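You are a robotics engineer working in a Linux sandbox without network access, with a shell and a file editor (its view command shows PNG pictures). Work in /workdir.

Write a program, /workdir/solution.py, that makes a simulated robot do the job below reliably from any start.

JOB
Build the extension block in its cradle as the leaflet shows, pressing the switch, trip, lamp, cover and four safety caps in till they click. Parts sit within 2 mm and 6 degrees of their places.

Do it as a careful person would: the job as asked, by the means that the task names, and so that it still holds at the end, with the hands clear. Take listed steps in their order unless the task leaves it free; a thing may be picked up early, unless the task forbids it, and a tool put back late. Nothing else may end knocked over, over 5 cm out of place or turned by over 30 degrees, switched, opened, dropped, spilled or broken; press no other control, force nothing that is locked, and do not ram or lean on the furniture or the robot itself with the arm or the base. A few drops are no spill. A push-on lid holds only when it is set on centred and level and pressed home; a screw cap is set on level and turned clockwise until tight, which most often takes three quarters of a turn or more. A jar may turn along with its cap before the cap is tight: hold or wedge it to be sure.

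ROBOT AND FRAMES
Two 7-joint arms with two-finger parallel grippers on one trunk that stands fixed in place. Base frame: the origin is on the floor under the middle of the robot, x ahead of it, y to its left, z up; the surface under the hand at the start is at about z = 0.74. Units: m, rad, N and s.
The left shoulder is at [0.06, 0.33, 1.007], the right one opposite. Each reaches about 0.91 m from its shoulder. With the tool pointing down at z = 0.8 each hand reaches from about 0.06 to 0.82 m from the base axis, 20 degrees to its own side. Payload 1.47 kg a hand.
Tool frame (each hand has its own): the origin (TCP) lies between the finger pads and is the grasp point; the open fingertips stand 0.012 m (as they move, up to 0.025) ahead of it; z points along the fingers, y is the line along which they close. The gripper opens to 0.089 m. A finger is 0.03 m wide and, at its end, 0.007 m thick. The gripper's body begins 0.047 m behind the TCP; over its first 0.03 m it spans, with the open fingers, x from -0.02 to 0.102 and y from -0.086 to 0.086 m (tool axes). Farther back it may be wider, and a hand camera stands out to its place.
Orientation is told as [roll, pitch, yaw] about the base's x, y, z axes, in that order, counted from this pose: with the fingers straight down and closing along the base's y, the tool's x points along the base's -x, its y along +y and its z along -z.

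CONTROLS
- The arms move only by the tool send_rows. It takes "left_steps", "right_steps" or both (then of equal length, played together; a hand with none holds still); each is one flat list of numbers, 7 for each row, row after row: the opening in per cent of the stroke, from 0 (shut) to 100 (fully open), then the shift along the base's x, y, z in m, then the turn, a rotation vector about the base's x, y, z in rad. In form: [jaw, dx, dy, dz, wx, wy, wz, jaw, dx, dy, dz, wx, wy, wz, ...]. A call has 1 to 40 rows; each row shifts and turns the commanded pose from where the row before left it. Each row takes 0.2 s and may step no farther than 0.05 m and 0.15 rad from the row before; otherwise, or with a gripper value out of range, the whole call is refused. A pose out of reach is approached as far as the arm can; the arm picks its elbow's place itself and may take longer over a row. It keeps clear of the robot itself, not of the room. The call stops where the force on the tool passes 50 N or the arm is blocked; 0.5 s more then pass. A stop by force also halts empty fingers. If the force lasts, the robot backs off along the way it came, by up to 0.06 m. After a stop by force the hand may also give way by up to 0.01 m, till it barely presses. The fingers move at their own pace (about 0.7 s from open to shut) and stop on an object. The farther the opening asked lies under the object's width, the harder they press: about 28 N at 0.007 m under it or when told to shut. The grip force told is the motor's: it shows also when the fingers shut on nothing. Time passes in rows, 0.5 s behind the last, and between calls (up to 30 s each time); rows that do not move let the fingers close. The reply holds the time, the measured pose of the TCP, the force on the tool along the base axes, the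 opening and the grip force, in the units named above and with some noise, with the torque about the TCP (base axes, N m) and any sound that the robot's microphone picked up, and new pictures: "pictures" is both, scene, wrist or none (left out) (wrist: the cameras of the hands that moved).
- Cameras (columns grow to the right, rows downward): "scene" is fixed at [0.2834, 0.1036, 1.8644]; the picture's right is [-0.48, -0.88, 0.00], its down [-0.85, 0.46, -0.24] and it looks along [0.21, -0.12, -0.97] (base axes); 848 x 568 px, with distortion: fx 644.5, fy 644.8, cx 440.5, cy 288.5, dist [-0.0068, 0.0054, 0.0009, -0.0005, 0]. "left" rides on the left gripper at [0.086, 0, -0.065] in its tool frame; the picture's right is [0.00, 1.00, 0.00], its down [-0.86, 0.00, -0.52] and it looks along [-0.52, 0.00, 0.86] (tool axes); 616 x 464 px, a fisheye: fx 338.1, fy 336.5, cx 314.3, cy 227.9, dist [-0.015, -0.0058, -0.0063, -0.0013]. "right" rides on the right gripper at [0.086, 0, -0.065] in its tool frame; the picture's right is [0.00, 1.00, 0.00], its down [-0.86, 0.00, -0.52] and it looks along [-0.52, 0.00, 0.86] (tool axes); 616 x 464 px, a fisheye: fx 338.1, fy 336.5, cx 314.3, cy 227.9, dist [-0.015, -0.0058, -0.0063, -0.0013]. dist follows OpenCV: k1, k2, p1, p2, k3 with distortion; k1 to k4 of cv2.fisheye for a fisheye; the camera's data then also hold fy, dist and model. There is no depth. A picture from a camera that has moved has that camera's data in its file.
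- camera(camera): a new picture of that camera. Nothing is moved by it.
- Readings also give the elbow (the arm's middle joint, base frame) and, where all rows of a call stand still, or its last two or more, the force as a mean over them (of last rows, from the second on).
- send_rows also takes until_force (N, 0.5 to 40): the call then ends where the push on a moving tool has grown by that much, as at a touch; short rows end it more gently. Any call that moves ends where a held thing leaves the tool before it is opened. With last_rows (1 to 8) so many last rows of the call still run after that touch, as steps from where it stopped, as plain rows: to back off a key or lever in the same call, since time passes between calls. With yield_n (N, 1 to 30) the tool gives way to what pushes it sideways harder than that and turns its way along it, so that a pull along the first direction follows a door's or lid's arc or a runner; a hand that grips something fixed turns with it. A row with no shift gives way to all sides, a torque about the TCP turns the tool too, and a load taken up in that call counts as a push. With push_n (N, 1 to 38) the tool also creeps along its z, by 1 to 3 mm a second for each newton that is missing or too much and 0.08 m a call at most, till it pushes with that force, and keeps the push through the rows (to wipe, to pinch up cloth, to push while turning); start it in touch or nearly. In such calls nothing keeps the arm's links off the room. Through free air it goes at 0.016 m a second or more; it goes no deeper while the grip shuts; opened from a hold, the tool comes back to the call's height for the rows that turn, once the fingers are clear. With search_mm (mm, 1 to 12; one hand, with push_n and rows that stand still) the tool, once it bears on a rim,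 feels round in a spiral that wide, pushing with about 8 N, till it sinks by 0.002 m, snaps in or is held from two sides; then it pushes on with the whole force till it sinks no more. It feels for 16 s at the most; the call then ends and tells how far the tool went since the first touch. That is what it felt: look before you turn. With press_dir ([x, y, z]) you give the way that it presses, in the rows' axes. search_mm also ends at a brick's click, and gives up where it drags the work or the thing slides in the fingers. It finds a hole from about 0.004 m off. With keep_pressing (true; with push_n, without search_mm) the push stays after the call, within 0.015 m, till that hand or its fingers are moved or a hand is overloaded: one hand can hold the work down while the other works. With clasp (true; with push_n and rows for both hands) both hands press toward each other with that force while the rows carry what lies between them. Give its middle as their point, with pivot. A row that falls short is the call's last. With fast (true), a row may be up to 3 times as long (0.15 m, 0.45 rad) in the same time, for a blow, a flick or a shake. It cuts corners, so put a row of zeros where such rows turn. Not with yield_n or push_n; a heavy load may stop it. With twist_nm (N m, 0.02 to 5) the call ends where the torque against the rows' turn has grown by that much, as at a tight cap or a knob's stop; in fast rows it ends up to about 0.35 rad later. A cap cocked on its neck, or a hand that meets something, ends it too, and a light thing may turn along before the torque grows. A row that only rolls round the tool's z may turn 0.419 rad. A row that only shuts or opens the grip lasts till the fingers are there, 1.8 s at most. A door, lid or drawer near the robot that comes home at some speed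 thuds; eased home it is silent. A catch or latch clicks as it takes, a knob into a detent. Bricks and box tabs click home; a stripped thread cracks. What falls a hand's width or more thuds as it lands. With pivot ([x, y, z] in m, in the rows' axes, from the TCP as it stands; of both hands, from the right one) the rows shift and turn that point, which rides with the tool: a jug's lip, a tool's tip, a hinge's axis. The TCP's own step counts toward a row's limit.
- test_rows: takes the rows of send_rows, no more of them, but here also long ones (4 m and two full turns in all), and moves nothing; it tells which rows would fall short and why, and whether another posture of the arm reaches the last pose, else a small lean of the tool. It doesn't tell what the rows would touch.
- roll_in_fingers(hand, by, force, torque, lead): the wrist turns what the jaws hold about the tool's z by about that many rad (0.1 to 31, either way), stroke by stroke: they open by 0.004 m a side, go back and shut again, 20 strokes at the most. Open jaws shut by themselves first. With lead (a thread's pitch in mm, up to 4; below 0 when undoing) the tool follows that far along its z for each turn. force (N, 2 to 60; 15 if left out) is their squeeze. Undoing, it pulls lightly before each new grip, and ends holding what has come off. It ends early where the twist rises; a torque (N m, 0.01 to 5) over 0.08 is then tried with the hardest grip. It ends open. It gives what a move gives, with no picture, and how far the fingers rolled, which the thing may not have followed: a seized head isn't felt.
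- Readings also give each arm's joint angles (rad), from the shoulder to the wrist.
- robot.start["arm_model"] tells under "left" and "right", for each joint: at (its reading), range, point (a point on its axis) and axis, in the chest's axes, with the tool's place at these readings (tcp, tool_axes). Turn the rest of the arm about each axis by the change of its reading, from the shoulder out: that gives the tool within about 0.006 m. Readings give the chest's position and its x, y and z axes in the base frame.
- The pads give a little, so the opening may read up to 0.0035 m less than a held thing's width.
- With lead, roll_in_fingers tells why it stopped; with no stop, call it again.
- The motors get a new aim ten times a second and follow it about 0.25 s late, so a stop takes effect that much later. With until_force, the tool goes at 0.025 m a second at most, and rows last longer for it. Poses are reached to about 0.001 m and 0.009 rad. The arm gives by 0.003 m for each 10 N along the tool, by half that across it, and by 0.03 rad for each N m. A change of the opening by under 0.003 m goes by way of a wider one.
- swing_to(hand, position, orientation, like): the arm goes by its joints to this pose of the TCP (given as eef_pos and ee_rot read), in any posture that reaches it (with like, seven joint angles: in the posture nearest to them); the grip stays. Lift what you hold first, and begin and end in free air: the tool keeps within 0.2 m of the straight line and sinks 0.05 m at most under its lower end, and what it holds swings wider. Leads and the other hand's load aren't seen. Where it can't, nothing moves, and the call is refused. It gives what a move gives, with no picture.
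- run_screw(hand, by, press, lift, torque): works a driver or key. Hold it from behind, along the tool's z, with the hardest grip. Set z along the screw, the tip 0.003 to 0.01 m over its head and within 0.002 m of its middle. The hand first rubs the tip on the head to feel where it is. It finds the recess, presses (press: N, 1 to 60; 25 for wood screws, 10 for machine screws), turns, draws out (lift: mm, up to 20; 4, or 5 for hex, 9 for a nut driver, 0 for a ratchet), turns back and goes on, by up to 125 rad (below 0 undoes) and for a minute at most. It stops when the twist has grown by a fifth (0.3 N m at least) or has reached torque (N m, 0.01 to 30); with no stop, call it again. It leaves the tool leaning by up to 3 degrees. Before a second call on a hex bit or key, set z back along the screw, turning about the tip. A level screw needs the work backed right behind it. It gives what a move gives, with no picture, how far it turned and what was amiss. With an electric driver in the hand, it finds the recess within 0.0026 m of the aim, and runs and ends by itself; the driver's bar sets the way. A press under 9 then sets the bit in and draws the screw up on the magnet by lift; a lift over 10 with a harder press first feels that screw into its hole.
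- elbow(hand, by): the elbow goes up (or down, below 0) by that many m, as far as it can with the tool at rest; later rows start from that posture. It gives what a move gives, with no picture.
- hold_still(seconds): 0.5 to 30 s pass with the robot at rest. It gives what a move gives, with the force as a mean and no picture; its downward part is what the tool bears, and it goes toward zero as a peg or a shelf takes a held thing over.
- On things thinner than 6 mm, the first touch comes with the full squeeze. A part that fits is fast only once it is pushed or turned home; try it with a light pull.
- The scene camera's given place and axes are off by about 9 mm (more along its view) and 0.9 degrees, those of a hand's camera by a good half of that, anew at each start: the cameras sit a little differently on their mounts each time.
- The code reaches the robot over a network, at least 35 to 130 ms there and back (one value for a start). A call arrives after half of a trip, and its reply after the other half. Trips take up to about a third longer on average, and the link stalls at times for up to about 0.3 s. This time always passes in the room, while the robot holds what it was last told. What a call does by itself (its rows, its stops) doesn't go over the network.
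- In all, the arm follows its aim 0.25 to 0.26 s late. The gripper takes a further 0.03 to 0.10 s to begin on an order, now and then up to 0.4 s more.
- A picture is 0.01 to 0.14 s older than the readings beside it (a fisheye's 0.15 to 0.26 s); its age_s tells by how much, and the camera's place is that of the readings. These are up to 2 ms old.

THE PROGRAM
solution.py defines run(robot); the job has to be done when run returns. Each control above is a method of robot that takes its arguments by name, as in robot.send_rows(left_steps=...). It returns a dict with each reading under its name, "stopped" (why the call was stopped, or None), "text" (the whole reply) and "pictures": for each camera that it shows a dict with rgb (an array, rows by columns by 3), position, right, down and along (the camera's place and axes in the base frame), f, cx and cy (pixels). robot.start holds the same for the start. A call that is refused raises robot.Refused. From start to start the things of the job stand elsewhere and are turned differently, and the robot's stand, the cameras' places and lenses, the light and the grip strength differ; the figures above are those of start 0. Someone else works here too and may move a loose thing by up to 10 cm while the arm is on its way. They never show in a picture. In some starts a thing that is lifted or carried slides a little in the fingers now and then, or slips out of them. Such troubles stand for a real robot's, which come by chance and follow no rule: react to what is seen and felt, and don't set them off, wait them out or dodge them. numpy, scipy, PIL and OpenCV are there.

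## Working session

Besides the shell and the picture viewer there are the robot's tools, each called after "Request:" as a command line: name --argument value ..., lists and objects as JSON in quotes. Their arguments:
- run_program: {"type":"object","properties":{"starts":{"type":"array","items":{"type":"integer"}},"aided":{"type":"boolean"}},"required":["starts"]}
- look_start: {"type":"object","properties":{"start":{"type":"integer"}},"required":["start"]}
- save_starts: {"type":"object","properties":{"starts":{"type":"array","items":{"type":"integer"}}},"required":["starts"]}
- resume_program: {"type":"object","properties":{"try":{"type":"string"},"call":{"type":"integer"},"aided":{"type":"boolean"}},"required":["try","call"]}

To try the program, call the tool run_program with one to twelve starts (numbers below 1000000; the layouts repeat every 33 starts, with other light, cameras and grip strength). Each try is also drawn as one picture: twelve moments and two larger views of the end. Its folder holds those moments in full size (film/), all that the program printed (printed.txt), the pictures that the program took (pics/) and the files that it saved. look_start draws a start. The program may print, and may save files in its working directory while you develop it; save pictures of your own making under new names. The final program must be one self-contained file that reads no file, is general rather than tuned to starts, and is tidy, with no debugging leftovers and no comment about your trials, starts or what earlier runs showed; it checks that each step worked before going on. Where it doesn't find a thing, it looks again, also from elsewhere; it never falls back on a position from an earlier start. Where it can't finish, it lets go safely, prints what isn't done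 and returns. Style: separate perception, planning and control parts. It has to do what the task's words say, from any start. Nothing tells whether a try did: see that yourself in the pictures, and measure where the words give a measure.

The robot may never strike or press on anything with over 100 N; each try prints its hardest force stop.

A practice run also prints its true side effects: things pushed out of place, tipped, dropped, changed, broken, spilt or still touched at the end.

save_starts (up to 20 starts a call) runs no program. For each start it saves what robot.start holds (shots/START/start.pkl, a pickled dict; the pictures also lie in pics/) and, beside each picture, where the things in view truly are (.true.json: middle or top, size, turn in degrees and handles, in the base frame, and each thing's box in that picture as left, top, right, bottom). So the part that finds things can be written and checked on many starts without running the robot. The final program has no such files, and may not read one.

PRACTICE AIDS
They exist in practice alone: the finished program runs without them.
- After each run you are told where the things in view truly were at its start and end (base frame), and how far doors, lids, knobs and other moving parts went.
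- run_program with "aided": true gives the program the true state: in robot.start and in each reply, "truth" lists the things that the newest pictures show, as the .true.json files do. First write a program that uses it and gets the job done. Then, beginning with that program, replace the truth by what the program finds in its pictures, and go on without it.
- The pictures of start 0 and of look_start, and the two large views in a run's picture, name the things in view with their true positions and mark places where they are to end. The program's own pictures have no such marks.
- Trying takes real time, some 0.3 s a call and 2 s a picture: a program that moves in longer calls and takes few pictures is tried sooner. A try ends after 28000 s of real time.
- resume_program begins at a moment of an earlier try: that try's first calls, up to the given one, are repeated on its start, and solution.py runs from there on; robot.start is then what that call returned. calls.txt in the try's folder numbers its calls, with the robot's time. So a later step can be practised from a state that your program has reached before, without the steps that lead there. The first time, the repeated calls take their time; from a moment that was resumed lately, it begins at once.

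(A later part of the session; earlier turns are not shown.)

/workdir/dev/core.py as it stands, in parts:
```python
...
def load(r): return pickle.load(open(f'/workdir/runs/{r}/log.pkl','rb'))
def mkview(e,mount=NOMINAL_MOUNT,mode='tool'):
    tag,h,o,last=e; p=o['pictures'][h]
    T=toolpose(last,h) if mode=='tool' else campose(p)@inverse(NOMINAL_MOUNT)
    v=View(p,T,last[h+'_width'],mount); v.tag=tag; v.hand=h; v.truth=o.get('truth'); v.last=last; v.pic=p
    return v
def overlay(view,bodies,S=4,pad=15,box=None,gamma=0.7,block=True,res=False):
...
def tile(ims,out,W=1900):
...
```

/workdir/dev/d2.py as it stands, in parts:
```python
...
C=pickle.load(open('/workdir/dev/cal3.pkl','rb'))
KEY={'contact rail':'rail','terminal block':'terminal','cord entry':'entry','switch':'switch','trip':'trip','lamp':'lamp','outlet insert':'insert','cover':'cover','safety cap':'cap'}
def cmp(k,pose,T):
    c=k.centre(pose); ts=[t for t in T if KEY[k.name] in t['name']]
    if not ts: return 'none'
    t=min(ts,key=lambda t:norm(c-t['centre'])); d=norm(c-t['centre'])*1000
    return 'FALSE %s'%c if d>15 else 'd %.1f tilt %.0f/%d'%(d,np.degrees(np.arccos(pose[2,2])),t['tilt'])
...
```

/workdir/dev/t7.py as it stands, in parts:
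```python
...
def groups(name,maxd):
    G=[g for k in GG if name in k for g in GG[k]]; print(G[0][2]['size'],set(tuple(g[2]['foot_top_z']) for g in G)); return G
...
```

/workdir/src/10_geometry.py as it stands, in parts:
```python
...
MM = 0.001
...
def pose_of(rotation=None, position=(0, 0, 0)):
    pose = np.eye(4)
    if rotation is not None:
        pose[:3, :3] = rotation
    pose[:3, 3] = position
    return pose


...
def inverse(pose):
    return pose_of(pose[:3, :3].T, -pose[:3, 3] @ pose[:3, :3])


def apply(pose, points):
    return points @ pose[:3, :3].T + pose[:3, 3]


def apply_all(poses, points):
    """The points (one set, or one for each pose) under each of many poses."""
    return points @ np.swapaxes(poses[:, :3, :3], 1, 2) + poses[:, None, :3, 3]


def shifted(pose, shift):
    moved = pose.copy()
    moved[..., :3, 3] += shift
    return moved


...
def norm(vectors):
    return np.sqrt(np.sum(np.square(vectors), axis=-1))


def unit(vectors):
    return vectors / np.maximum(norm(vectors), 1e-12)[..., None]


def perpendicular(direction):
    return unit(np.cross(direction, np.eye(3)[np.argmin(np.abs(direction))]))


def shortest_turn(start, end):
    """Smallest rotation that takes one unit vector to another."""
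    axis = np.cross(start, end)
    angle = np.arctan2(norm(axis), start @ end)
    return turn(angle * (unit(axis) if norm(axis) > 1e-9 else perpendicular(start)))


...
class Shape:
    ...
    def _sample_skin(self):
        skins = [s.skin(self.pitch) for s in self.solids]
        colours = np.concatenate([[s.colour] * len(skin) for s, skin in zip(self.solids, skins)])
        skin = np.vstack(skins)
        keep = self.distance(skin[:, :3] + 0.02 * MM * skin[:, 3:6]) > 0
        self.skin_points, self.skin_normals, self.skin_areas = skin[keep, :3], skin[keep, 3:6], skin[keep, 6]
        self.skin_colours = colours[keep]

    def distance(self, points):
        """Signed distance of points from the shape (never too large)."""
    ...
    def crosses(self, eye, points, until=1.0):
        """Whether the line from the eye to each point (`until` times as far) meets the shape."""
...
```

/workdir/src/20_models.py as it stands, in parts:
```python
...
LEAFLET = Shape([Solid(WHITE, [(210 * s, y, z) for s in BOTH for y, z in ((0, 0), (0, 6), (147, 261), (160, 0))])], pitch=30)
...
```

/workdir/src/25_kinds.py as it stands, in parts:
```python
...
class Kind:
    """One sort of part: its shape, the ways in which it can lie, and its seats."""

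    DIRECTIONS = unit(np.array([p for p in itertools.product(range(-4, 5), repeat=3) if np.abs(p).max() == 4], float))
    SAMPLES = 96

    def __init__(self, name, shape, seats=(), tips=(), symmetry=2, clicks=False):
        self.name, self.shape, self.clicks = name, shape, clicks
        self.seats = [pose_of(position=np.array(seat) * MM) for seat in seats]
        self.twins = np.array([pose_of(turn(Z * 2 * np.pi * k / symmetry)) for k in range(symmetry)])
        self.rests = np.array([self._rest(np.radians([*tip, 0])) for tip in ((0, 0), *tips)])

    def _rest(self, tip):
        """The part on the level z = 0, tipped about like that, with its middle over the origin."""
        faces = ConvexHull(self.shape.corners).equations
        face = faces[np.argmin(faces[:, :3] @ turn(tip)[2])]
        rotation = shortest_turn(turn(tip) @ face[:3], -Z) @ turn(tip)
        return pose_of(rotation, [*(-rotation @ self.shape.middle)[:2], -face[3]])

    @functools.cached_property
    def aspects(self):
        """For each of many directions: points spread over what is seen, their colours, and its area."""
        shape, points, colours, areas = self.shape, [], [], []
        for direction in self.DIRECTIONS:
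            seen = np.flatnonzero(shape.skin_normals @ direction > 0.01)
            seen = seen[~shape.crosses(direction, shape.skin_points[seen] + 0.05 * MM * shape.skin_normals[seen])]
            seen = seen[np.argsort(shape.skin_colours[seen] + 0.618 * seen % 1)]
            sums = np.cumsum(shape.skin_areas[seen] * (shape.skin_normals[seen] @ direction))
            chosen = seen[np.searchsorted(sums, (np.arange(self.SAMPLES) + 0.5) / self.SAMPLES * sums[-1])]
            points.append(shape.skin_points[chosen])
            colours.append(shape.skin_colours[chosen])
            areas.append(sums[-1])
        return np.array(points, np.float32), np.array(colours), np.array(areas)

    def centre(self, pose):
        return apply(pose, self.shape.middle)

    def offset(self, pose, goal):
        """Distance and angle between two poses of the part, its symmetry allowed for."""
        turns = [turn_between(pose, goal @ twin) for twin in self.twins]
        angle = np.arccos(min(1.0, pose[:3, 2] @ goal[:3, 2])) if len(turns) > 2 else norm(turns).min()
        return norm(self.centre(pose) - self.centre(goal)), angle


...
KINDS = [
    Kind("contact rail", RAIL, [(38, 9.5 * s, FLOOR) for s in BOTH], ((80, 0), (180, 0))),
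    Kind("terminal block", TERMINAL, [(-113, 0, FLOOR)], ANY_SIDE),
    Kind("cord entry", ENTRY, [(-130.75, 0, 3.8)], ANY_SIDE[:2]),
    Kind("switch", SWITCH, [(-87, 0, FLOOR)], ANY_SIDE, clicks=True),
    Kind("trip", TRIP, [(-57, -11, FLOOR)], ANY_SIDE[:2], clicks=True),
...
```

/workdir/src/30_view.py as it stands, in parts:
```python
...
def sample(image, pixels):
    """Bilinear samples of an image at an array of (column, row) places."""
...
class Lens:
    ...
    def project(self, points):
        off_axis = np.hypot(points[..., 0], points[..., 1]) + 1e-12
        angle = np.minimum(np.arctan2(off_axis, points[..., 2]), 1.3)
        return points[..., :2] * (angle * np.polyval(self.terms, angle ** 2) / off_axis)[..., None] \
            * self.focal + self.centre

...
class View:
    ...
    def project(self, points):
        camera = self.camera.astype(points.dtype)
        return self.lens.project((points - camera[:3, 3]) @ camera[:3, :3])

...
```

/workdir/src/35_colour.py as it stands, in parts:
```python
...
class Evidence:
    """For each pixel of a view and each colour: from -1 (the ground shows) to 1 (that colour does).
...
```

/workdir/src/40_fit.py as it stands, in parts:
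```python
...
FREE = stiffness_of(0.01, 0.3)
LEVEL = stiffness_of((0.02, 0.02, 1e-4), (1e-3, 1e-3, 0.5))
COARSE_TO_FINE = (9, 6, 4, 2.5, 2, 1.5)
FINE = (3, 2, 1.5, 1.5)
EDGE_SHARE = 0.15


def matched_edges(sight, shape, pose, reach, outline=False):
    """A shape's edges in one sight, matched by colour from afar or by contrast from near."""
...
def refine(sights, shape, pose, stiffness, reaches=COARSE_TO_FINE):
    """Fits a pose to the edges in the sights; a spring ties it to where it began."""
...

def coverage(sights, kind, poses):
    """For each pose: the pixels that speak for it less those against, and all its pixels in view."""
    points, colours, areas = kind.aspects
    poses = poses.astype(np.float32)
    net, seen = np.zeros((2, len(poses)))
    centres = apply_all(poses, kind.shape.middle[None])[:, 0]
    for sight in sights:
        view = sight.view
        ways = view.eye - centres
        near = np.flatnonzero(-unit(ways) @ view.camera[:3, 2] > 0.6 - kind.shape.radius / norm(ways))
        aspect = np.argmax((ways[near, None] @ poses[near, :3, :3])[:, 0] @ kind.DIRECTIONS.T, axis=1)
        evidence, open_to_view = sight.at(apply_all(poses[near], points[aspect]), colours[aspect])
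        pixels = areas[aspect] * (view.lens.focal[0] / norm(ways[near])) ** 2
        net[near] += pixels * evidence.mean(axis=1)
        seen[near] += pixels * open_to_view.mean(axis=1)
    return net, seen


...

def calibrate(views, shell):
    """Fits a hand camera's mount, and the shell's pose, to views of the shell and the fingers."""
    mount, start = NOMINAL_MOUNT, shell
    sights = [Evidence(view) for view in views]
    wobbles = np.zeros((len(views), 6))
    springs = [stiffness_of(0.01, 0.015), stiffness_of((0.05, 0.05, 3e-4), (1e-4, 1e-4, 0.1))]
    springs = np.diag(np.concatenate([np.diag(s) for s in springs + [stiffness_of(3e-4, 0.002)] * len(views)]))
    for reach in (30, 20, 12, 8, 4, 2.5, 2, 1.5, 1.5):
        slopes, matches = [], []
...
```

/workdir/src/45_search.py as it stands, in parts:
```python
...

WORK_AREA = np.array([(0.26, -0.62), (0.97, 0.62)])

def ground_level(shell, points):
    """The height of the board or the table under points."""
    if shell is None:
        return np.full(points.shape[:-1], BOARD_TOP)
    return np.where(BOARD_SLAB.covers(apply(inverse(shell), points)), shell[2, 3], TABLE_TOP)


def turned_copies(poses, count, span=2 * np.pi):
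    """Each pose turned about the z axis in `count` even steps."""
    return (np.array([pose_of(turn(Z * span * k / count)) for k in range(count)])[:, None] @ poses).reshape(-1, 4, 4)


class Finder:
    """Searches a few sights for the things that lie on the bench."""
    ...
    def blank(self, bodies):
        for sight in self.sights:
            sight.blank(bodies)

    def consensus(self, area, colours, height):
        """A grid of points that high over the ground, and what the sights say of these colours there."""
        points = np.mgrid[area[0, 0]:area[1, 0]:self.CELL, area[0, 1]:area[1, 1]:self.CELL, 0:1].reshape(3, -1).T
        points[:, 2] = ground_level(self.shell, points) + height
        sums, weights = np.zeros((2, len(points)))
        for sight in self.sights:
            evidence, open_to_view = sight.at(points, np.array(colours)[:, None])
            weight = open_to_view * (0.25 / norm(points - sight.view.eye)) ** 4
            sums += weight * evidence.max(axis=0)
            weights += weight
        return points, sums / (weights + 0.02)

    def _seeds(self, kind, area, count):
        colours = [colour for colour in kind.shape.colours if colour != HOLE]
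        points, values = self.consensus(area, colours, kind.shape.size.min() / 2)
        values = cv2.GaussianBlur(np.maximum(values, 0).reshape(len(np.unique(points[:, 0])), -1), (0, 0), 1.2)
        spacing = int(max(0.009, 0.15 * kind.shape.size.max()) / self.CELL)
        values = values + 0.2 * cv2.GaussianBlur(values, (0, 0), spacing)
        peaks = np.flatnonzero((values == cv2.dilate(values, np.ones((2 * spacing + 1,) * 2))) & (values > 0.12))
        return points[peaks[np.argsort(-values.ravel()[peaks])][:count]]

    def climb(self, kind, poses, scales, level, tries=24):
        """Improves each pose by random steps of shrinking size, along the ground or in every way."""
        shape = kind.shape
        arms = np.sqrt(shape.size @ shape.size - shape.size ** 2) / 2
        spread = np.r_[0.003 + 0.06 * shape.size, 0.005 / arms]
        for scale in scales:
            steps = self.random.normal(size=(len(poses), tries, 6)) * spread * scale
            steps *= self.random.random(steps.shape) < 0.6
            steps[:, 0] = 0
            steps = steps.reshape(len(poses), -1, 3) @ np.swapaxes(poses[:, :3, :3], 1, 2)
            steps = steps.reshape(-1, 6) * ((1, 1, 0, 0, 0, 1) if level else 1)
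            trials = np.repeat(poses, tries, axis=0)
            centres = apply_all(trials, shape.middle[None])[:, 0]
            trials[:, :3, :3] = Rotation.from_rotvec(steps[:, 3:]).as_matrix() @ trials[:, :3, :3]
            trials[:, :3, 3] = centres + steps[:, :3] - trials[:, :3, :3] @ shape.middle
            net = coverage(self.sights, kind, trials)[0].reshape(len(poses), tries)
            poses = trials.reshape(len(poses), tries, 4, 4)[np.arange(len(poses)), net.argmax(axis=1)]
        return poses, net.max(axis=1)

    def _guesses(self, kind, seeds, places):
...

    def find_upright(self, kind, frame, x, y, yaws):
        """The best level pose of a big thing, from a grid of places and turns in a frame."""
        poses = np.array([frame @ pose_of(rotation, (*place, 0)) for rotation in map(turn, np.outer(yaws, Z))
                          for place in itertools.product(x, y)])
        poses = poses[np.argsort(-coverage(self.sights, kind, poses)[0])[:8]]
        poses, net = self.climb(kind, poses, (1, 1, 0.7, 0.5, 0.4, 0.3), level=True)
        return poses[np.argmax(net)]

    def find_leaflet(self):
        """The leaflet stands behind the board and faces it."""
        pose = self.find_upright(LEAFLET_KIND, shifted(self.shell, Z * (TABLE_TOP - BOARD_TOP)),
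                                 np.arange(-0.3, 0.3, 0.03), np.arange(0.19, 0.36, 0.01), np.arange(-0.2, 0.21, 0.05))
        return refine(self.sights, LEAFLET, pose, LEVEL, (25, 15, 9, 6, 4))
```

View /workdir/v/a.png

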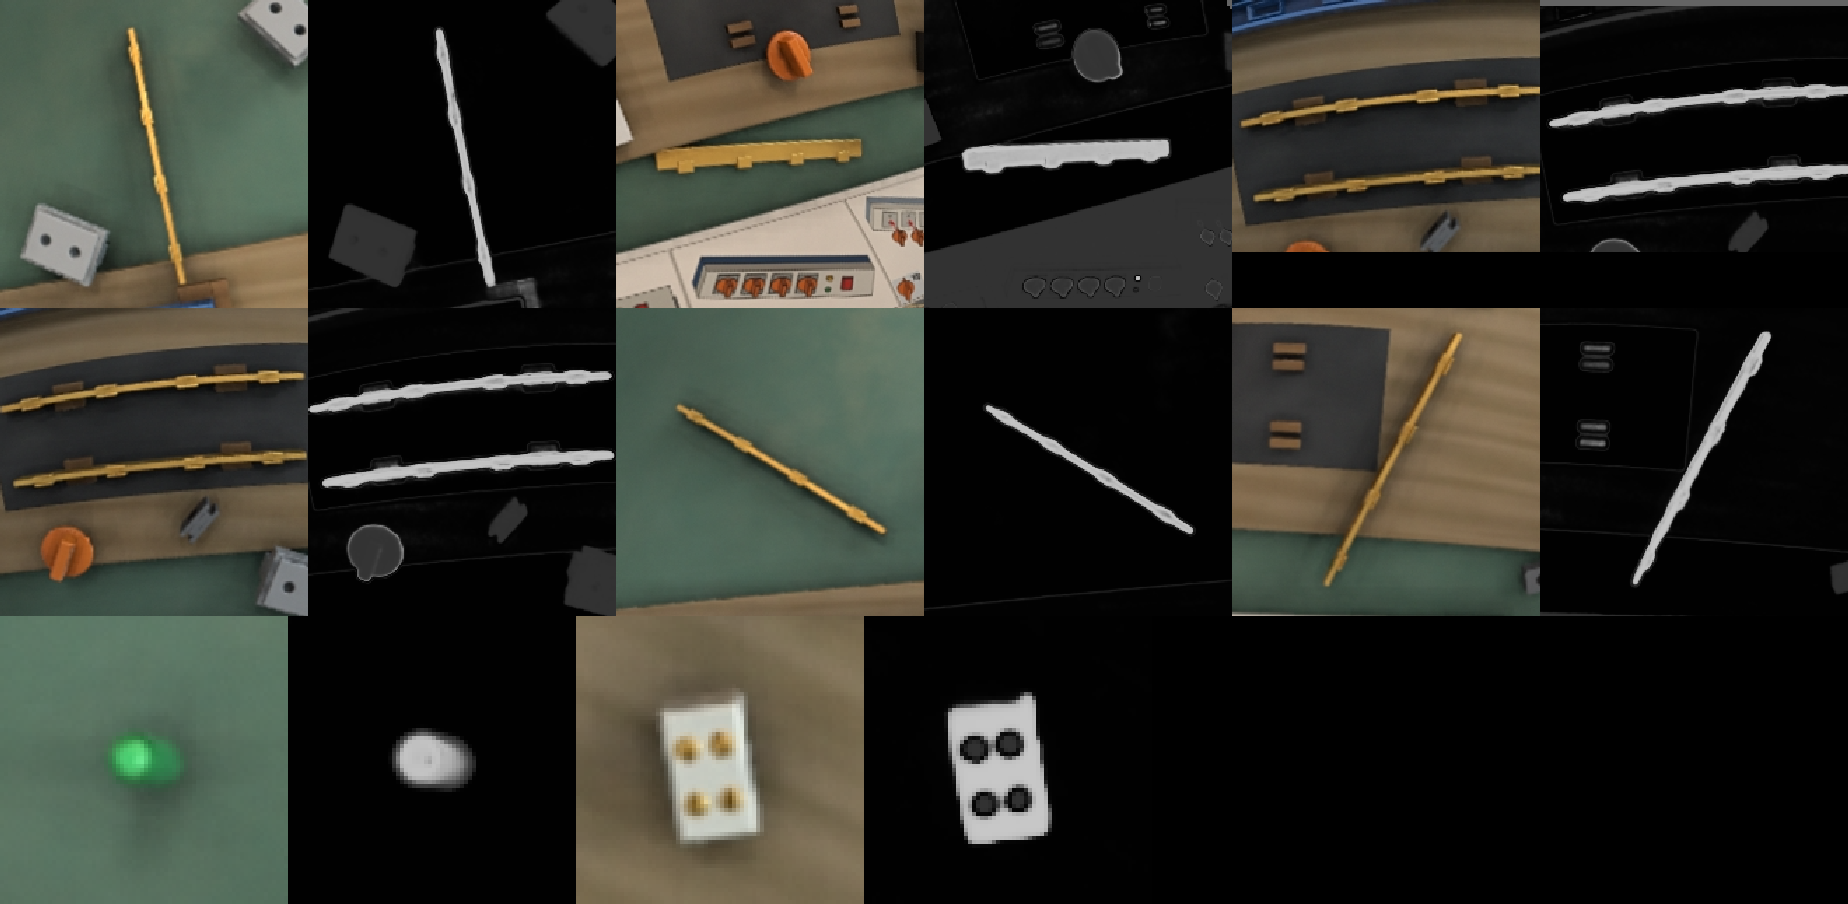

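```bash
cd /workdir && python - <<'E'
s=open('/workdir/src/25_kinds.py').read()
a=s.index("    @functools.cached_property"); b=s.index("    def centre")
s=s[:a]+'''    @functools.cached_property
    def aspects(self):
        """For each of many directions: points over what is seen and round it, their colours, and the area."""
        return [np.array(column) for column in zip(*map(self._aspect, self.DIRECTIONS))]

    def _aspect(self, direction):
        shape = self.shape
        seen = np.flatnonzero(shape.skin_normals @ direction > 0.01)
        seen = seen[~shape.crosses(direction, shape.skin_points[seen] + 0.05 * MM * shape.skin_normals[seen])]
        seen = seen[np.argsort(shape.skin_colours[seen] + 0.618 * seen % 1)]
        sums = np.cumsum(shape.skin_areas[seen] * (shape.skin_normals[seen] @ direction))
        seen = seen[np.searchsorted(sums, (np.arange(self.INSIDE) + 0.5) / self.INSIDE * sums[-1])]
        axes = np.array([perpendicular(direction), np.cross(direction, perpendicular(direction))])
        hull = shape.corners[ConvexHull(shape.corners @ axes.T).vertices]
        sides = np.roll(hull, -1, axis=0) - hull
        ends = np.cumsum(norm(sides @ axes.T))
        places = (np.arange(self.AROUND) + 0.5) / self.AROUND * ends[-1]
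        side = np.searchsorted(ends, places)
        around = hull[side] + sides[side] * (1 - (ends[side] - places) / norm(sides[side] @ axes.T))[:, None]
        around += 0.004 * unit(np.cross(sides[side], direction))
        return (np.vstack([shape.skin_points[seen], around]).astype(np.float32),
                np.r_[shape.skin_colours[seen], np.full(self.AROUND, shape.solids[0].colour)], sums[-1])

'''+s[b:]
s=s.replace("    SAMPLES = 96\n","    INSIDE, AROUND = 96, 24\n")
s=s.replace('''    def offset(self''','''    def overlaps(self, pose, other):
        local = apply(inverse(pose), self.centre(other)) - self.shape.middle
        return (np.abs(local) < self.shape.size / 2 + 0.005).all()

    def offset(self''')
open('/workdir/src/25_kinds.py','w').write(s)

s=open('/workdir/src/40_fit.py').read()
a=s.index("def coverage"); b=s.index("def calibrate")
s=s[:a]+'''def coverage(sights, kind, poses, stride=1):
    """For each pose: the pixels that speak for it less those against, and all its pixels in view."""
    points, colours, areas = kind.aspects
    points, colours, inside = points[:, ::stride], colours[:, ::stride], kind.INSIDE // stride
    poses = poses.astype(np.float32)
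    net, seen = np.zeros((2, len(poses)))
    centres = apply_all(poses, kind.shape.middle[None])[:, 0]
    for sight in sights:
        view = sight.view
        ways = view.eye - centres
        near = np.flatnonzero((-ways @ view.camera[:3, 2] > 0.6 * norm(ways) - kind.shape.radius)
                              & (norm(ways) < SIGHT_RANGE + kind.shape.radius))
        aspect = np.argmax((ways[near, None] @ poses[near, :3, :3])[:, 0] @ kind.DIRECTIONS.T, axis=1)
        evidence, open_to_view = sight.at(apply_all(poses[near], points[aspect]), colours[aspect])
        pixels = areas[aspect] * (view.lens.focal[0] / norm(ways[near])) ** 2
        net[near] += pixels * (evidence[:, :inside].mean(axis=1) - evidence[:, inside:].clip(0).mean(axis=1))
        seen[near] += pixels * open_to_view[:, :inside].mean(axis=1)
    return net, seen


def blotchiness(sight, shape, pose):
    """Pixels in view, each counted by how unlike the rest of its face it is; and all of them."""
    view = sight.view
    eye = apply(inverse(pose), view.eye)
    ways = eye - shape.skin_points
    pixels = shape.skin_areas * np.sum(shape.skin_normals * ways, axis=1) * view.lens.focal[0] ** 2 / norm(ways) ** 3
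    seen = np.flatnonzero((pixels > 0) & sight.at(apply(pose, shape.skin_points), MAT)[1])
    seen = seen[~shape.crosses(eye, shape.skin_points[seen] + 0.05 * MM * shape.skin_normals[seen])]
    colours, faces = sample(view.smooth, view.project(apply(pose, shape.skin_points[seen]))), shape.skin_faces[seen]
    means = np.transpose([np.bincount(faces, channel)[faces] for channel in colours.T]) / np.bincount(faces)[faces, None]
    return pixels[seen] @ (1 - np.exp(-norm(colours - means) ** 2 / 0.06)), pixels[seen].sum()


class Sighting:
    """A pose of a part, with how well the sights bear it out."""

    def __init__(self, sights, kind, pose):
        self.kind, self.pose = kind, pose
        (self.net,), (self.seen,) = coverage(sights, kind, pose[None])
        self.fill = self.net / max(self.seen, 1)
        outlines = [matched_edges(sight, kind.shape, pose, 3, outline=True) for sight in sights]
        self.rim = self._share([edges.weights * (np.abs(edges.misses) < 2.5) for edges in outlines])
        creases = [matched_edges(sight, kind.shape, pose, 2) for sight in sights]
        self.sharp = self._share([edges.weights * np.exp(-edges.misses ** 2) for edges in creases])
        lengths = np.concatenate([kind.shape.pitch * norm(e.rates) for e in creases])
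        st = np.concatenate([e.strengths for e in creases]); ms = np.concatenate([e.misses for e in creases]); w = np.concatenate([e.weights for e in creases])
        b = np.sum([blotchiness(sight, kind.shape, pose) for sight in sights], axis=0)
        self.feat = [self.net, self.seen, lengths.sum(), lengths @ (w * np.exp(-ms ** 2)), lengths @ (np.clip(st / 0.25, 0, 1) * np.exp(-ms ** 2)), *b]
        self.merit = self.net * (self.rim + self.sharp)

    @staticmethod
    def _share(values):
        values = np.concatenate(values)
        return values.sum() / (len(values) + 3)


'''+s[b:]
s=s.replace("EDGE_SHARE = 0.15\n","EDGE_SHARE = 0.15\nSIGHT_RANGE = 0.42\n")
open('/workdir/src/40_fit.py','w').write(s)

s=open('/workdir/src/10_geometry.py').read()
s=s.replace('''        self.skin_colours = colours[keep]
''','''        self.skin_colours = colours[keep]
        self.skin_faces = np.unique(np.c_[np.round(self.skin_normals * 20), self.skin_colours], axis=0, return_inverse=True)[1]
''')
open('/workdir/src/10_geometry.py','w').write(s)

s=open('/workdir/src/45_search.py').read()
a=s.index("    def consensus"); b=s.index("    def find_upright")
s=s[:a]+'''    def consensus(self, area, colours, height):
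        """A grid of points that high over the ground, and the share of the sights that see these colours there."""
        points = np.mgrid[area[0][0]:area[1][0]:self.CELL, area[0][1]:area[1][1]:self.CELL, 0:1][..., 0].transpose(1, 2, 0)
        points = points.astype(np.float32)
        points[..., 2] = ground_level(self.shell, points) + height
        sums, weights = np.zeros((2, *points.shape[:2]))
        for sight in self.sights:
            evidence, open_to_view = sight.at(points, np.array(colours)[:, None, None])
            weight = open_to_view * (0.25 / norm(points - sight.view.eye)) ** 4
            sums += weight * evidence.max(axis=0).clip(0)
            weights += weight
        return points, sums / (weights + 0.03)

    def _seeds(self, kind, area, count):
        """Places where the colours of a kind stand out."""
        points, values = self.consensus(area, [c for c in kind.shape.colours if c != HOLE], 0.007)
        spacing = int(max(0.009, 0.12 * kind.shape.size.max()) / self.CELL)
        values = cv2.GaussianBlur(values, (0, 0), 1.2) - cv2.blur(values, (6 * spacing + 1,) * 2)
        peaks = (values == cv2.dilate(values, np.ones((2 * spacing + 1,) * 2))) & (values > 0.05)
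        return points[peaks][np.argsort(-values[peaks])][:count]

    def climb(self, kind, poses, scales, level, tries=24, stride=1):
        """Improves each pose by random steps of shrinking size, along the ground or in every way."""
        shape = kind.shape
        arms = np.sqrt(shape.size @ shape.size - shape.size ** 2) / 2
        spread = np.r_[0.002 + 0.08 * shape.size, 0.005 / arms]
        for scale in scales:
            steps = self.random.normal(size=(len(poses), tries, 6)) * spread * scale
            steps *= self.random.random(steps.shape) < 0.6
            steps[:, 0] = 0
            steps = steps.reshape(len(poses), -1, 3) @ np.swapaxes(poses[:, :3, :3], 1, 2)
            steps = steps.reshape(-1, 6) * ((1, 1, 0, 0, 0, 1) if level else 1)
            trials = np.repeat(poses, tries, axis=0)
            centres = apply_all(trials, shape.middle[None])[:, 0]
            trials[:, :3, :3] = Rotation.from_rotvec(steps[:, 3:]).as_matrix() @ trials[:, :3, :3]
            trials[:, :3, 3] = centres + steps[:, :3] - trials[:, :3, :3] @ shape.middle
            net = coverage(self.sights, kind, trials, stride)[0].reshape(len(poses), tries)
            poses = trials.reshape(len(poses), tries, 4, 4)[np.arange(len(poses)), net.argmax(axis=1)]
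        return poses, net.max(axis=1)

    def _guesses(self, kind, seeds, sectors):
        """For each seed and way of lying, the best turn within each of some sectors."""
        count = sectors * math.ceil(np.clip(kind.shape.size.max() / 0.003, 12, 48) / sectors)
        poses = np.array([shifted(turned_copies(rest, count), (*seed[:2], ground_level(self.shell, seed)))
                          for seed in seeds for rest in kind.rests]).reshape(-1, count // sectors, 4, 4)
        net = coverage(self.sights, kind, poses.reshape(-1, 4, 4), stride=3)[0].reshape(poses.shape[:2])
        return poses[np.arange(len(poses)), net.argmax(axis=1)]

    def spot(self, kind, area, count):
        """Rough poses of a kind at the likeliest few places of an area."""
        seeds = self._seeds(kind, area, 60)
        if len(seeds) == 0:
            return []
        poses, net = self.climb(kind, self._guesses(kind, seeds, 2), (1.5, 1), level=True, tries=16, stride=3)
        poses, net = self.climb(kind, poses[np.argsort(-net)[:len(net) // 3 + 12]], (2, 1.5, 1, 0.7), level=True, stride=3)
        poses, net = self.climb(kind, poses[np.argsort(-net)[:len(net) // 2 + 12]], (1, 0.7, 0.5), level=False, stride=2)
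        found = []
        for pose in poses[np.argsort(-net)[:np.sum(net > 0)]]:
            if not any(kind.overlaps(other, pose) for other in found):
                found.append(pose)
        return found[:count]

    def settle(self, kind, pose):
        """Exact poses near a rough one: as the edges have it, and resting on the ground."""
        sights = [s for s in self.sights if coverage([s], kind, pose[None])[1][0] > 20] or self.sights
        free = refine(sights, kind.shape, pose, FREE, COARSE_TO_FINE[1:])
        ups = (kind.rests[:, None, 2:3, :3] @ kind.twins[:, :3, :3]).reshape(-1, 3)
        best = np.argmax(ups @ free[2, :3])
        level = pose_of(free[:3, :3] @ shortest_turn(ups[best], free[2, :3]))
        centre = kind.centre(free)
        centre[2] = ground_level(self.shell, centre) + kind.centre(kind.rests[best // len(kind.twins)])[2]
        level = refine(sights, kind.shape, shifted(level, centre - kind.centre(level)), LEVEL, COARSE_TO_FINE[2:])
        return [Sighting(sights, kind, free), Sighting(sights, kind, level)]

    def examine(self, kind, pose):
        """Tries every way of lying at the place of a rough pose; gives the best sighting."""
        poses = self.climb(kind, self._guesses(kind, [kind.centre(pose)], 4), (1, 1, 0.7, 0.5, 0.4, 0.3), level=True, stride=2)[0]
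        loose = self.climb(kind, np.array([pose, *poses]), (1, 1, 0.7, 0.7, 0.5, 0.4, 0.3, 0.2), level=False, tries=32, stride=2)[0]
        poses = np.array([pose, *poses, *loose])
        net, rivals = coverage(self.sights, kind, poses)[0], []
        for k in np.argsort(-net):
            if net[k] >= 0.65 * net.max() and all(kind.offset(poses[k], other)[1] > 0.25 for other in rivals):
                rivals.append(poses[k])
        self.all = [sighting for rival in rivals[:10] or [pose] for sighting in self.settle(kind, rival)]
        return max(self.all, key=lambda sighting: sighting.merit)

'''+s[b:]
s=s.replace("WORK_AREA = np.array([(0.26, -0.62), (0.97, 0.62)])","WORK_AREA = ((0.26, -0.62), (0.97, 0.62))")
open('/workdir/src/45_search.py','w').write(s)
E
cat > dev/d5.py <<'E'
exec(open('/workdir/dev/d2.py').read().split("if __name__")[0])
out=[]
for r in sys.argv[2:]:
    L=load(r); B=C[(r,'left')][1]; G={}
    V=[mkview(e,C[(r,e[1])][0]) for e in L if e[0]=='survey' ][1::4]; LF=Finder([Evidence(v,B) for v in V],B).find_leaflet()
    for e in L:
        if e[0]=='close': G.setdefault((e[2]['info']['name'],tuple(e[2]['info']['centre'])),[]).append(e)
    for (name,c),es in G.items():
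        k=next((k for k in KINDS if KEY[k.name] in name),None)
        if k is None: continue
        V=[mkview(e,C[(r,e[1])][0]) for e in es]; B=C[(r,es[0][1])][1]
        ts=[t for t in V[-1].truth if t['name']==name and norm(np.array(t['centre'])-c)<0.004]
        if not ts: continue
        t=ts[0]; c=np.array(t['centre'])
        F=Finder([Evidence(v,B) for v in V],B); F.blank([(LEAFLET,LF)]); t0=time.time()
        R=0.03+k.shape.radius*0.3; P=F.spot(k,(c[:2]-R,c[:2]+R),4)
        if not P: print(r,name,'NOSPOT'); continue
        p=min(P,key=lambda p:norm(k.centre(p)-c)); s=F.examine(k,p)
        print(r,name.split()[-1],len(V),'fill %.2f rim %.2f sharp %.2f'%(s.fill,s.rim,s.sharp),cmp(k,s.pose,[t]),len(F.all),round(time.time()-t0,1),flush=True)
        out.append((r,k.name,t,[(a.pose,a.feat,a.rim,a.sharp,i%2) for i,a in enumerate(F.all)]))
pickle.dump(out,open(sys.argv[1],'wb'))
E
(python dev/d5.py v/h1.pkl 009_start0 009_start4 009_start9 010_start1 010_start3 010_start7 > v/o1.txt &  python dev/d5.py v/h2.pkl 010_start10 010_start14 010_start21 010_start23 010_start26 010_start30 010_start31 > v/o2.txt; wait); cat v/o1.txt v/o2.txt > v/o.txt; wc -l v/o.txt
cat > dev/bad.py <<'E'
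import re
for l in open('/workdir/v/o.txt'):
    l=l.rstrip()
    m=re.search(r'fill (\S+) rim (\S+) sharp (\S+) (d (\S+) tilt (\d+)/(\d+))?',l)
    if not m: print(l); continue
    f,r,s=map(float,m.groups()[:3])
    if ' False ' not in l:
        if not m.group(4) or float(m.group(5))>2.2 or abs(int(m.group(6))-int(m.group(7)))>4 or r<0.7 or f<0.45: print(l)
    elif r>0.55 and f>0.3: print(l)
E
python dev/bad.py
```

```text
97 v/o.txt
009_start0 rail 2 fill 0.30 rim 0.77 sharp 0.79 d 1.1 tilt 3/4 4 1.5
009_start4 block 2 fill 0.69 rim 0.91 sharp 0.63 d 1.2 tilt 176/90 14 2.2
009_start9 block 2 fill 0.37 rim 0.67 sharp 0.58 d 1.4 tilt 155/25 20 1.5
010_start7 rail 2 fill 0.90 rim 0.86 sharp 0.80 d 3.7 tilt 90/90 10 1.0
010_start14 insert 1 fill 0.70 rim 0.80 sharp 0.41 d 1.8 tilt 8/13 14 0.8
010_start21 block 2 fill 0.57 rim 0.69 sharp 0.75 d 0.3 tilt 0/0 4 1.5
010_start23 entry 2 fill 0.84 rim 0.92 sharp 0.75 d 1.1 tilt 179/0 14 1.6
010_start23 cap 2 fill 0.84 rim 0.96 sharp 0.63 d 1.7 tilt 108/102 20 2.0
```

```bash
cd /workdir && cat > dev/d6.py <<'E'
exec(open('/workdir/dev/core.py').read())
O=pickle.load(open('/workdir/v/h1.pkl','rb'))+pickle.load(open('/workdir/v/h2.pkl','rb'))
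K={k.name:k for k in KINDS}
D=[]
for r,n,t,H in O:
    k=K[n]; F=np.array([h[1]+[h[4]] for h in H],float); 
    tilt=np.array([np.degrees(np.arccos(h[0][2,2])) for h in H]); 
    if 'entry' in n: tilt=np.minimum(tilt,180-tilt)
    e=abs(tilt-t['tilt']); d=np.array([norm(k.centre(h[0])-t['centre'])*1000 for h in H])
    S=np.median(F[:,1]); Ln=np.median(F[:,2])
    X=np.c_[F[:,0]/S,F[:,2]/Ln,F[:,3]/Ln,F[:,4]/Ln,F[:,5]/np.maximum(F[:,6],1),[h[2] for h in H],F[:,7],F[:,3]/F[:,2],F[:,4]/F[:,2]]
    D.append((r,n,X,e,d,tilt,t))
from scipy.optimize import minimize
from scipy.special import logsumexp
def fit(cols):
    def loss(w): return sum(logsumexp(X[:,cols]@w)-logsumexp((X[:,cols]@w)[(e<12)&(d<4)]) for r,n,X,e,d,_,_ in D if ((e<12)&(d<4)).any())+0.002*w@w
    w=minimize(loss,np.zeros(len(cols))).x; 
    m=[(round(float((X[:,cols]@w)[(e<12)&(d<4)].max()-np.r_[(X[:,cols]@w)[e>=25],-99].max()),1),r,n) for r,n,X,e,d,_,_ in D if ((e<12)&(d<4)).any()]
    print(cols,w,round(loss(w),2),sorted(m)[:5])
for c in ([0,7],[0,8],[0,1,2],[0,1,3],[0,4],[0,4,7],[0,4,8],[0,1,3,4],[0,1,3,4,5],[4,5,8],[0,1,2,3,4,5,7,8]): fit(c)
print([(r,n) for r,n,X,e,d,_,_ in D if not ((e<12)&(d<4)).any()])
for r,n,X,e,d,tilt,t in D:
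    if (r,n) in (('009_start4','terminal block'),('009_start9','terminal block')): print(t); print(np.c_[X,tilt,d])
E
python dev/d6.py
```

```text
[0, 7] [14.373 16.728] 14.75 [(-7.2, '009_start9', 'terminal block'), (-0.3, '010_start31', 'terminal block'), (-0.0, '009_start4', 'terminal block'), (0.9, '010_start23', 'terminal block'), (1.1, '010_start31', 'safety cap')]
[0, 8] [15.262 16.696] 18.35 [(-7.9, '009_start9', 'terminal block'), (-0.1, '010_start31', 'terminal block'), (0.2, '009_start4', 'terminal block'), (0.2, '010_start14', 'outlet insert'), (0.7, '010_start23', 'terminal block')]
[0, 1, 2] [14.983  5.704 30.13 ] 7.53 [(0.1, '009_start9', 'terminal block'), (0.3, '010_start31', 'safety cap'), (0.8, '010_start7', 'safety cap'), (1.4, '009_start9', 'safety cap'), (1.6, '010_start31', 'safety cap')]
[0, 1, 3] [16.159  7.264 26.877] 12.68 [(-1.1, '009_start9', 'terminal block'), (-0.1, '010_start31', 'safety cap'), (0.2, '009_start9', 'safety cap'), (0.6, '010_start31', 'safety cap'), (1.0, '010_start31', 'safety cap')]
[0, 4] [ 15.763 -19.118] 21.2 [(-10.3, '009_start9', 'terminal block'), (-0.1, '010_start23', 'safety cap'), (0.6, '010_start7', 'contact rail'), (0.9, '010_start14', 'safety cap'), (1.1, '010_start14', 'outlet insert')]
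[0, 4, 7] [14.023 -0.936 16.182] 14.74 [(-7.4, '009_start9', 'terminal block'), (-0.2, '010_start31', 'terminal block'), (0.0, '009_start4', 'terminal block'), (1.0, '010_start23', 'terminal block'), (1.2, '010_start31', 'safety cap')]
[0, 4, 8] [13.232 -6.804 12.496] 17.78 [(-9.0, '009_start9', 'terminal block'), (0.2, '009_start4', 'terminal block'), (0.6, '010_start31', 'terminal block'), (1.0, '010_start14', 'outlet insert'), (1.3, '010_start23', 'terminal block')]
[0, 1, 3, 4] [17.041  8.848 23.635 -4.857] 12.45 [(-1.5, '009_start9', 'terminal block'), (0.5, '010_start31', 'safety cap'), (0.6, '009_start9', 'safety cap'), (0.8, '010_start31', 'safety cap'), (1.0, '010_start7', 'safety cap')]
[0, 1, 3, 4, 5] [12.48   7.44  13.868  5.349 22.375] 5.75 [(0.7, '009_start9', 'terminal block'), (0.7, '010_start7', 'contact rail'), (1.0, '010_start14', 'contact rail'), (1.5, '009_start4', 'terminal block'), (2.4, '010_start10', 'safety cap')]
[4, 5, 8] [-5.15  18.719  1.677] 13.99 [(-5.4, '009_start9', 'terminal block'), (-0.4, '010_start31', 'terminal block'), (-0.1, '009_start4', 'terminal block'), (0.2, '010_start7', 'contact rail'), (0.3, '010_start7', 'terminal block')]
[0, 1, 2, 3, 4, 5, 7, 8] [ 7.435  7.573 13.057 -0.96   7.956 16.607 12.771 -1.769] 3.51 [(1.8, '009_start9', 'terminal block'), (2.4, '010_start31', 'safety cap'), (2.4, '010_start7', 'safety cap'), (2.8, '009_start4', 'terminal block'), (2.9, '010_start31', 'safety cap')]
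[]
{'name': 'white terminal block', 'centre': [0.453, 0.031, 0.747], 'size': [0.014, 0.024, 0.015], 'yaw': 174.0, 'tilt': 90, 'foot_top_z': [0.74, 0.754]}
[[  0.697   0.966   0.617   0.58    0.513   0.912   0.      0.638   0.601 176.077   1.202]
 [  0.726   0.972   0.529   0.501   0.584   0.917   1.      0.544   0.515 180.      0.546]
 [  0.623   0.988   0.668   0.644   0.487   0.893   0.      0.676   0.652  98.21    1.035]
 [  0.579   1.023   0.536   0.501   0.561   0.799   1.      0.524   0.49   90.      0.694]
 [  0.675   1.699   1.012   0.913   0.388   0.789   0.      0.596   0.537  88.006   1.184]
 [  0.662   1.704   0.856   0.769   0.417   0.797   1.      0.503   0.452  90.      1.286]
 [  0.652   0.997   0.674   0.65    0.485   0.893   0.      0.676   0.651  97.968   1.037]
 [  0.582   1.023   0.536   0.5     0.561   0.799   1.      0.524   0.489  90.      0.697]
 [  0.52    1.792   0.72    0.638   0.567   0.903   0.      0.402   0.356   6.624   0.56 ]
 [  0.476   1.774   0.697   0.629   0.467   0.908   1.      0.393   0.354   0.      0.516]
 [  0.574   0.995   0.319   0.265   0.806   0.575   0.      0.321   0.266 148.681   1.037]
 [  0.562   0.993   0.366   0.295   0.763   0.372   1.      0.369   0.297 180.      1.259]
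 [  0.435   0.99    0.251   0.204   0.835   0.421   0.      0.254   0.206  89.57    3.895]
 [  0.186   1.003   0.237   0.179   0.87    0.241   1.      0.236   0.179  90.      5.622]]
{'name': 'white terminal block', 'centre': [0.764, 0.164, 0.752], 'size': [0.014, 0.024, 0.015], 'yaw': 66.0, 'tilt': 25, 'foot_top_z': [0.739, 0.765]}
[[  0.347   1.021   0.602   0.561   0.431   0.666   0.      0.589   0.55  154.89    1.404]
 [  0.065   1.003   0.288   0.228   0.752   0.444   1.      0.288   0.227 180.      5.015]
 [  0.21    0.947   0.306   0.214   0.759   0.592   0.      0.323   0.226  95.335   2.048]
 [  0.139   0.937   0.295   0.201   0.801   0.49    1.      0.315   0.214  90.      4.871]
 [  0.172   0.956   0.373   0.293   0.819   0.588   0.      0.39    0.307 166.08    2.271]
 [  0.027   0.942   0.318   0.228   0.82    0.52    1.      0.338   0.242 180.      5.121]
 [  0.224   1.009   0.354   0.271   0.724   0.571   0.      0.35    0.269 106.475   1.75 ]
 [  0.243   0.996   0.311   0.221   0.752   0.503   1.      0.312   0.222  90.      5.078]
 [  0.119   0.696   0.298   0.248   0.845   0.422   0.      0.428   0.356 136.917   4.068]
 [  0.133   1.002   0.318   0.227   0.773   0.45    1.      0.318   0.226 180.      5.069]
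 [  0.254   0.947   0.324   0.254   0.721   0.487   0.      0.343   0.268 102.84    2.136]
 [  0.035   0.937   0.186   0.126   0.712   0.272   1.      0.198   0.134  90.      5.135]
 [  0.197   1.825   0.527   0.392   0.848   0.52    0.      0.289   0.215  26.322   2.57 ]
 [ -0.072   1.759   0.461   0.307   0.805   0.336   1.      0.262   0.174   0.      5.36 ]
 [  0.157   0.807   0.234   0.205   0.68    0.495   0.      0.29    0.254 109.619   9.881]
 [ -0.059   1.243   0.269   0.219   0.732   0.245   1.      0.216   0.176  90.      5.643]
 [  0.178   1.818   0.476   0.335   0.705   0.549   0.      0.262   0.184   7.709   2.867]
 [  0.088   1.795   0.456   0.319   0.761   0.457   1.      0.254   0.178   0.      5.224]
 [  0.202   1.018   0.354   0.274   0.639   0.578   0.      0.348   0.269  93.112   1.667]
 [  0.074   0.998   0.304   0.218   0.721   0.432   1.      0.305   0.218  90.      4.957]]
```

```bash
cd /workdir && cat > dev/d7.py <<'E'
exec(open('/workdir/dev/d2.py').read().split("if __name__")[0])
O=pickle.load(open('/workdir/v/h1.pkl','rb'))+pickle.load(open('/workdir/v/h2.pkl','rb'))
K={k.name:k for k in KINDS}; ims=[]
for r,n,t,H in O:
    if not (n=='terminal block' and r[-2:] in('t4','t9','31','23','21') or n=='cord entry' and r[-2:] in ('30','23')): continue
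    L=load(r); k=K[n]; print(r,n)
    h=max(H,key=lambda h:h[1][3]+h[1][0]*0.3-1e3*(abs(np.degrees(np.arccos(h[0][2,2]))-t['tilt'])>12))
    for e in L:
        if e[0]=='close' and e[2]['info']['name']==t['name']:
            v=mkview(e,C[(r,e[1])][0]); ev=Evidence(v,C[(r,e[1])][1]); u,w=v.project(np.array(t['centre'])).astype(int); R=38
            sl=(slice(w-R,w+R),slice(u-R,u+R))
            ims.append(overlay(v,[(k.shape,h[0])],S=4,box=(u-R,w-R,u+R,w+R)))
            if n[0]=='t': ims.append(cv2.resize(np.dstack([ev.maps[c][sl].clip(0).astype(np.uint8)*2 for c in (WHITE,BRASS,HOLE)]),None,fx=4,fy=4,interpolation=0)[::-1,::-1])
tile(ims,'/workdir/v/a.png')
E
python dev/d7.py
```

```text
009_start4 terminal block
009_start9 terminal block
010_start21 terminal block
010_start23 terminal block
010_start23 cord entry
010_start30 cord entry
010_start31 terminal block
```

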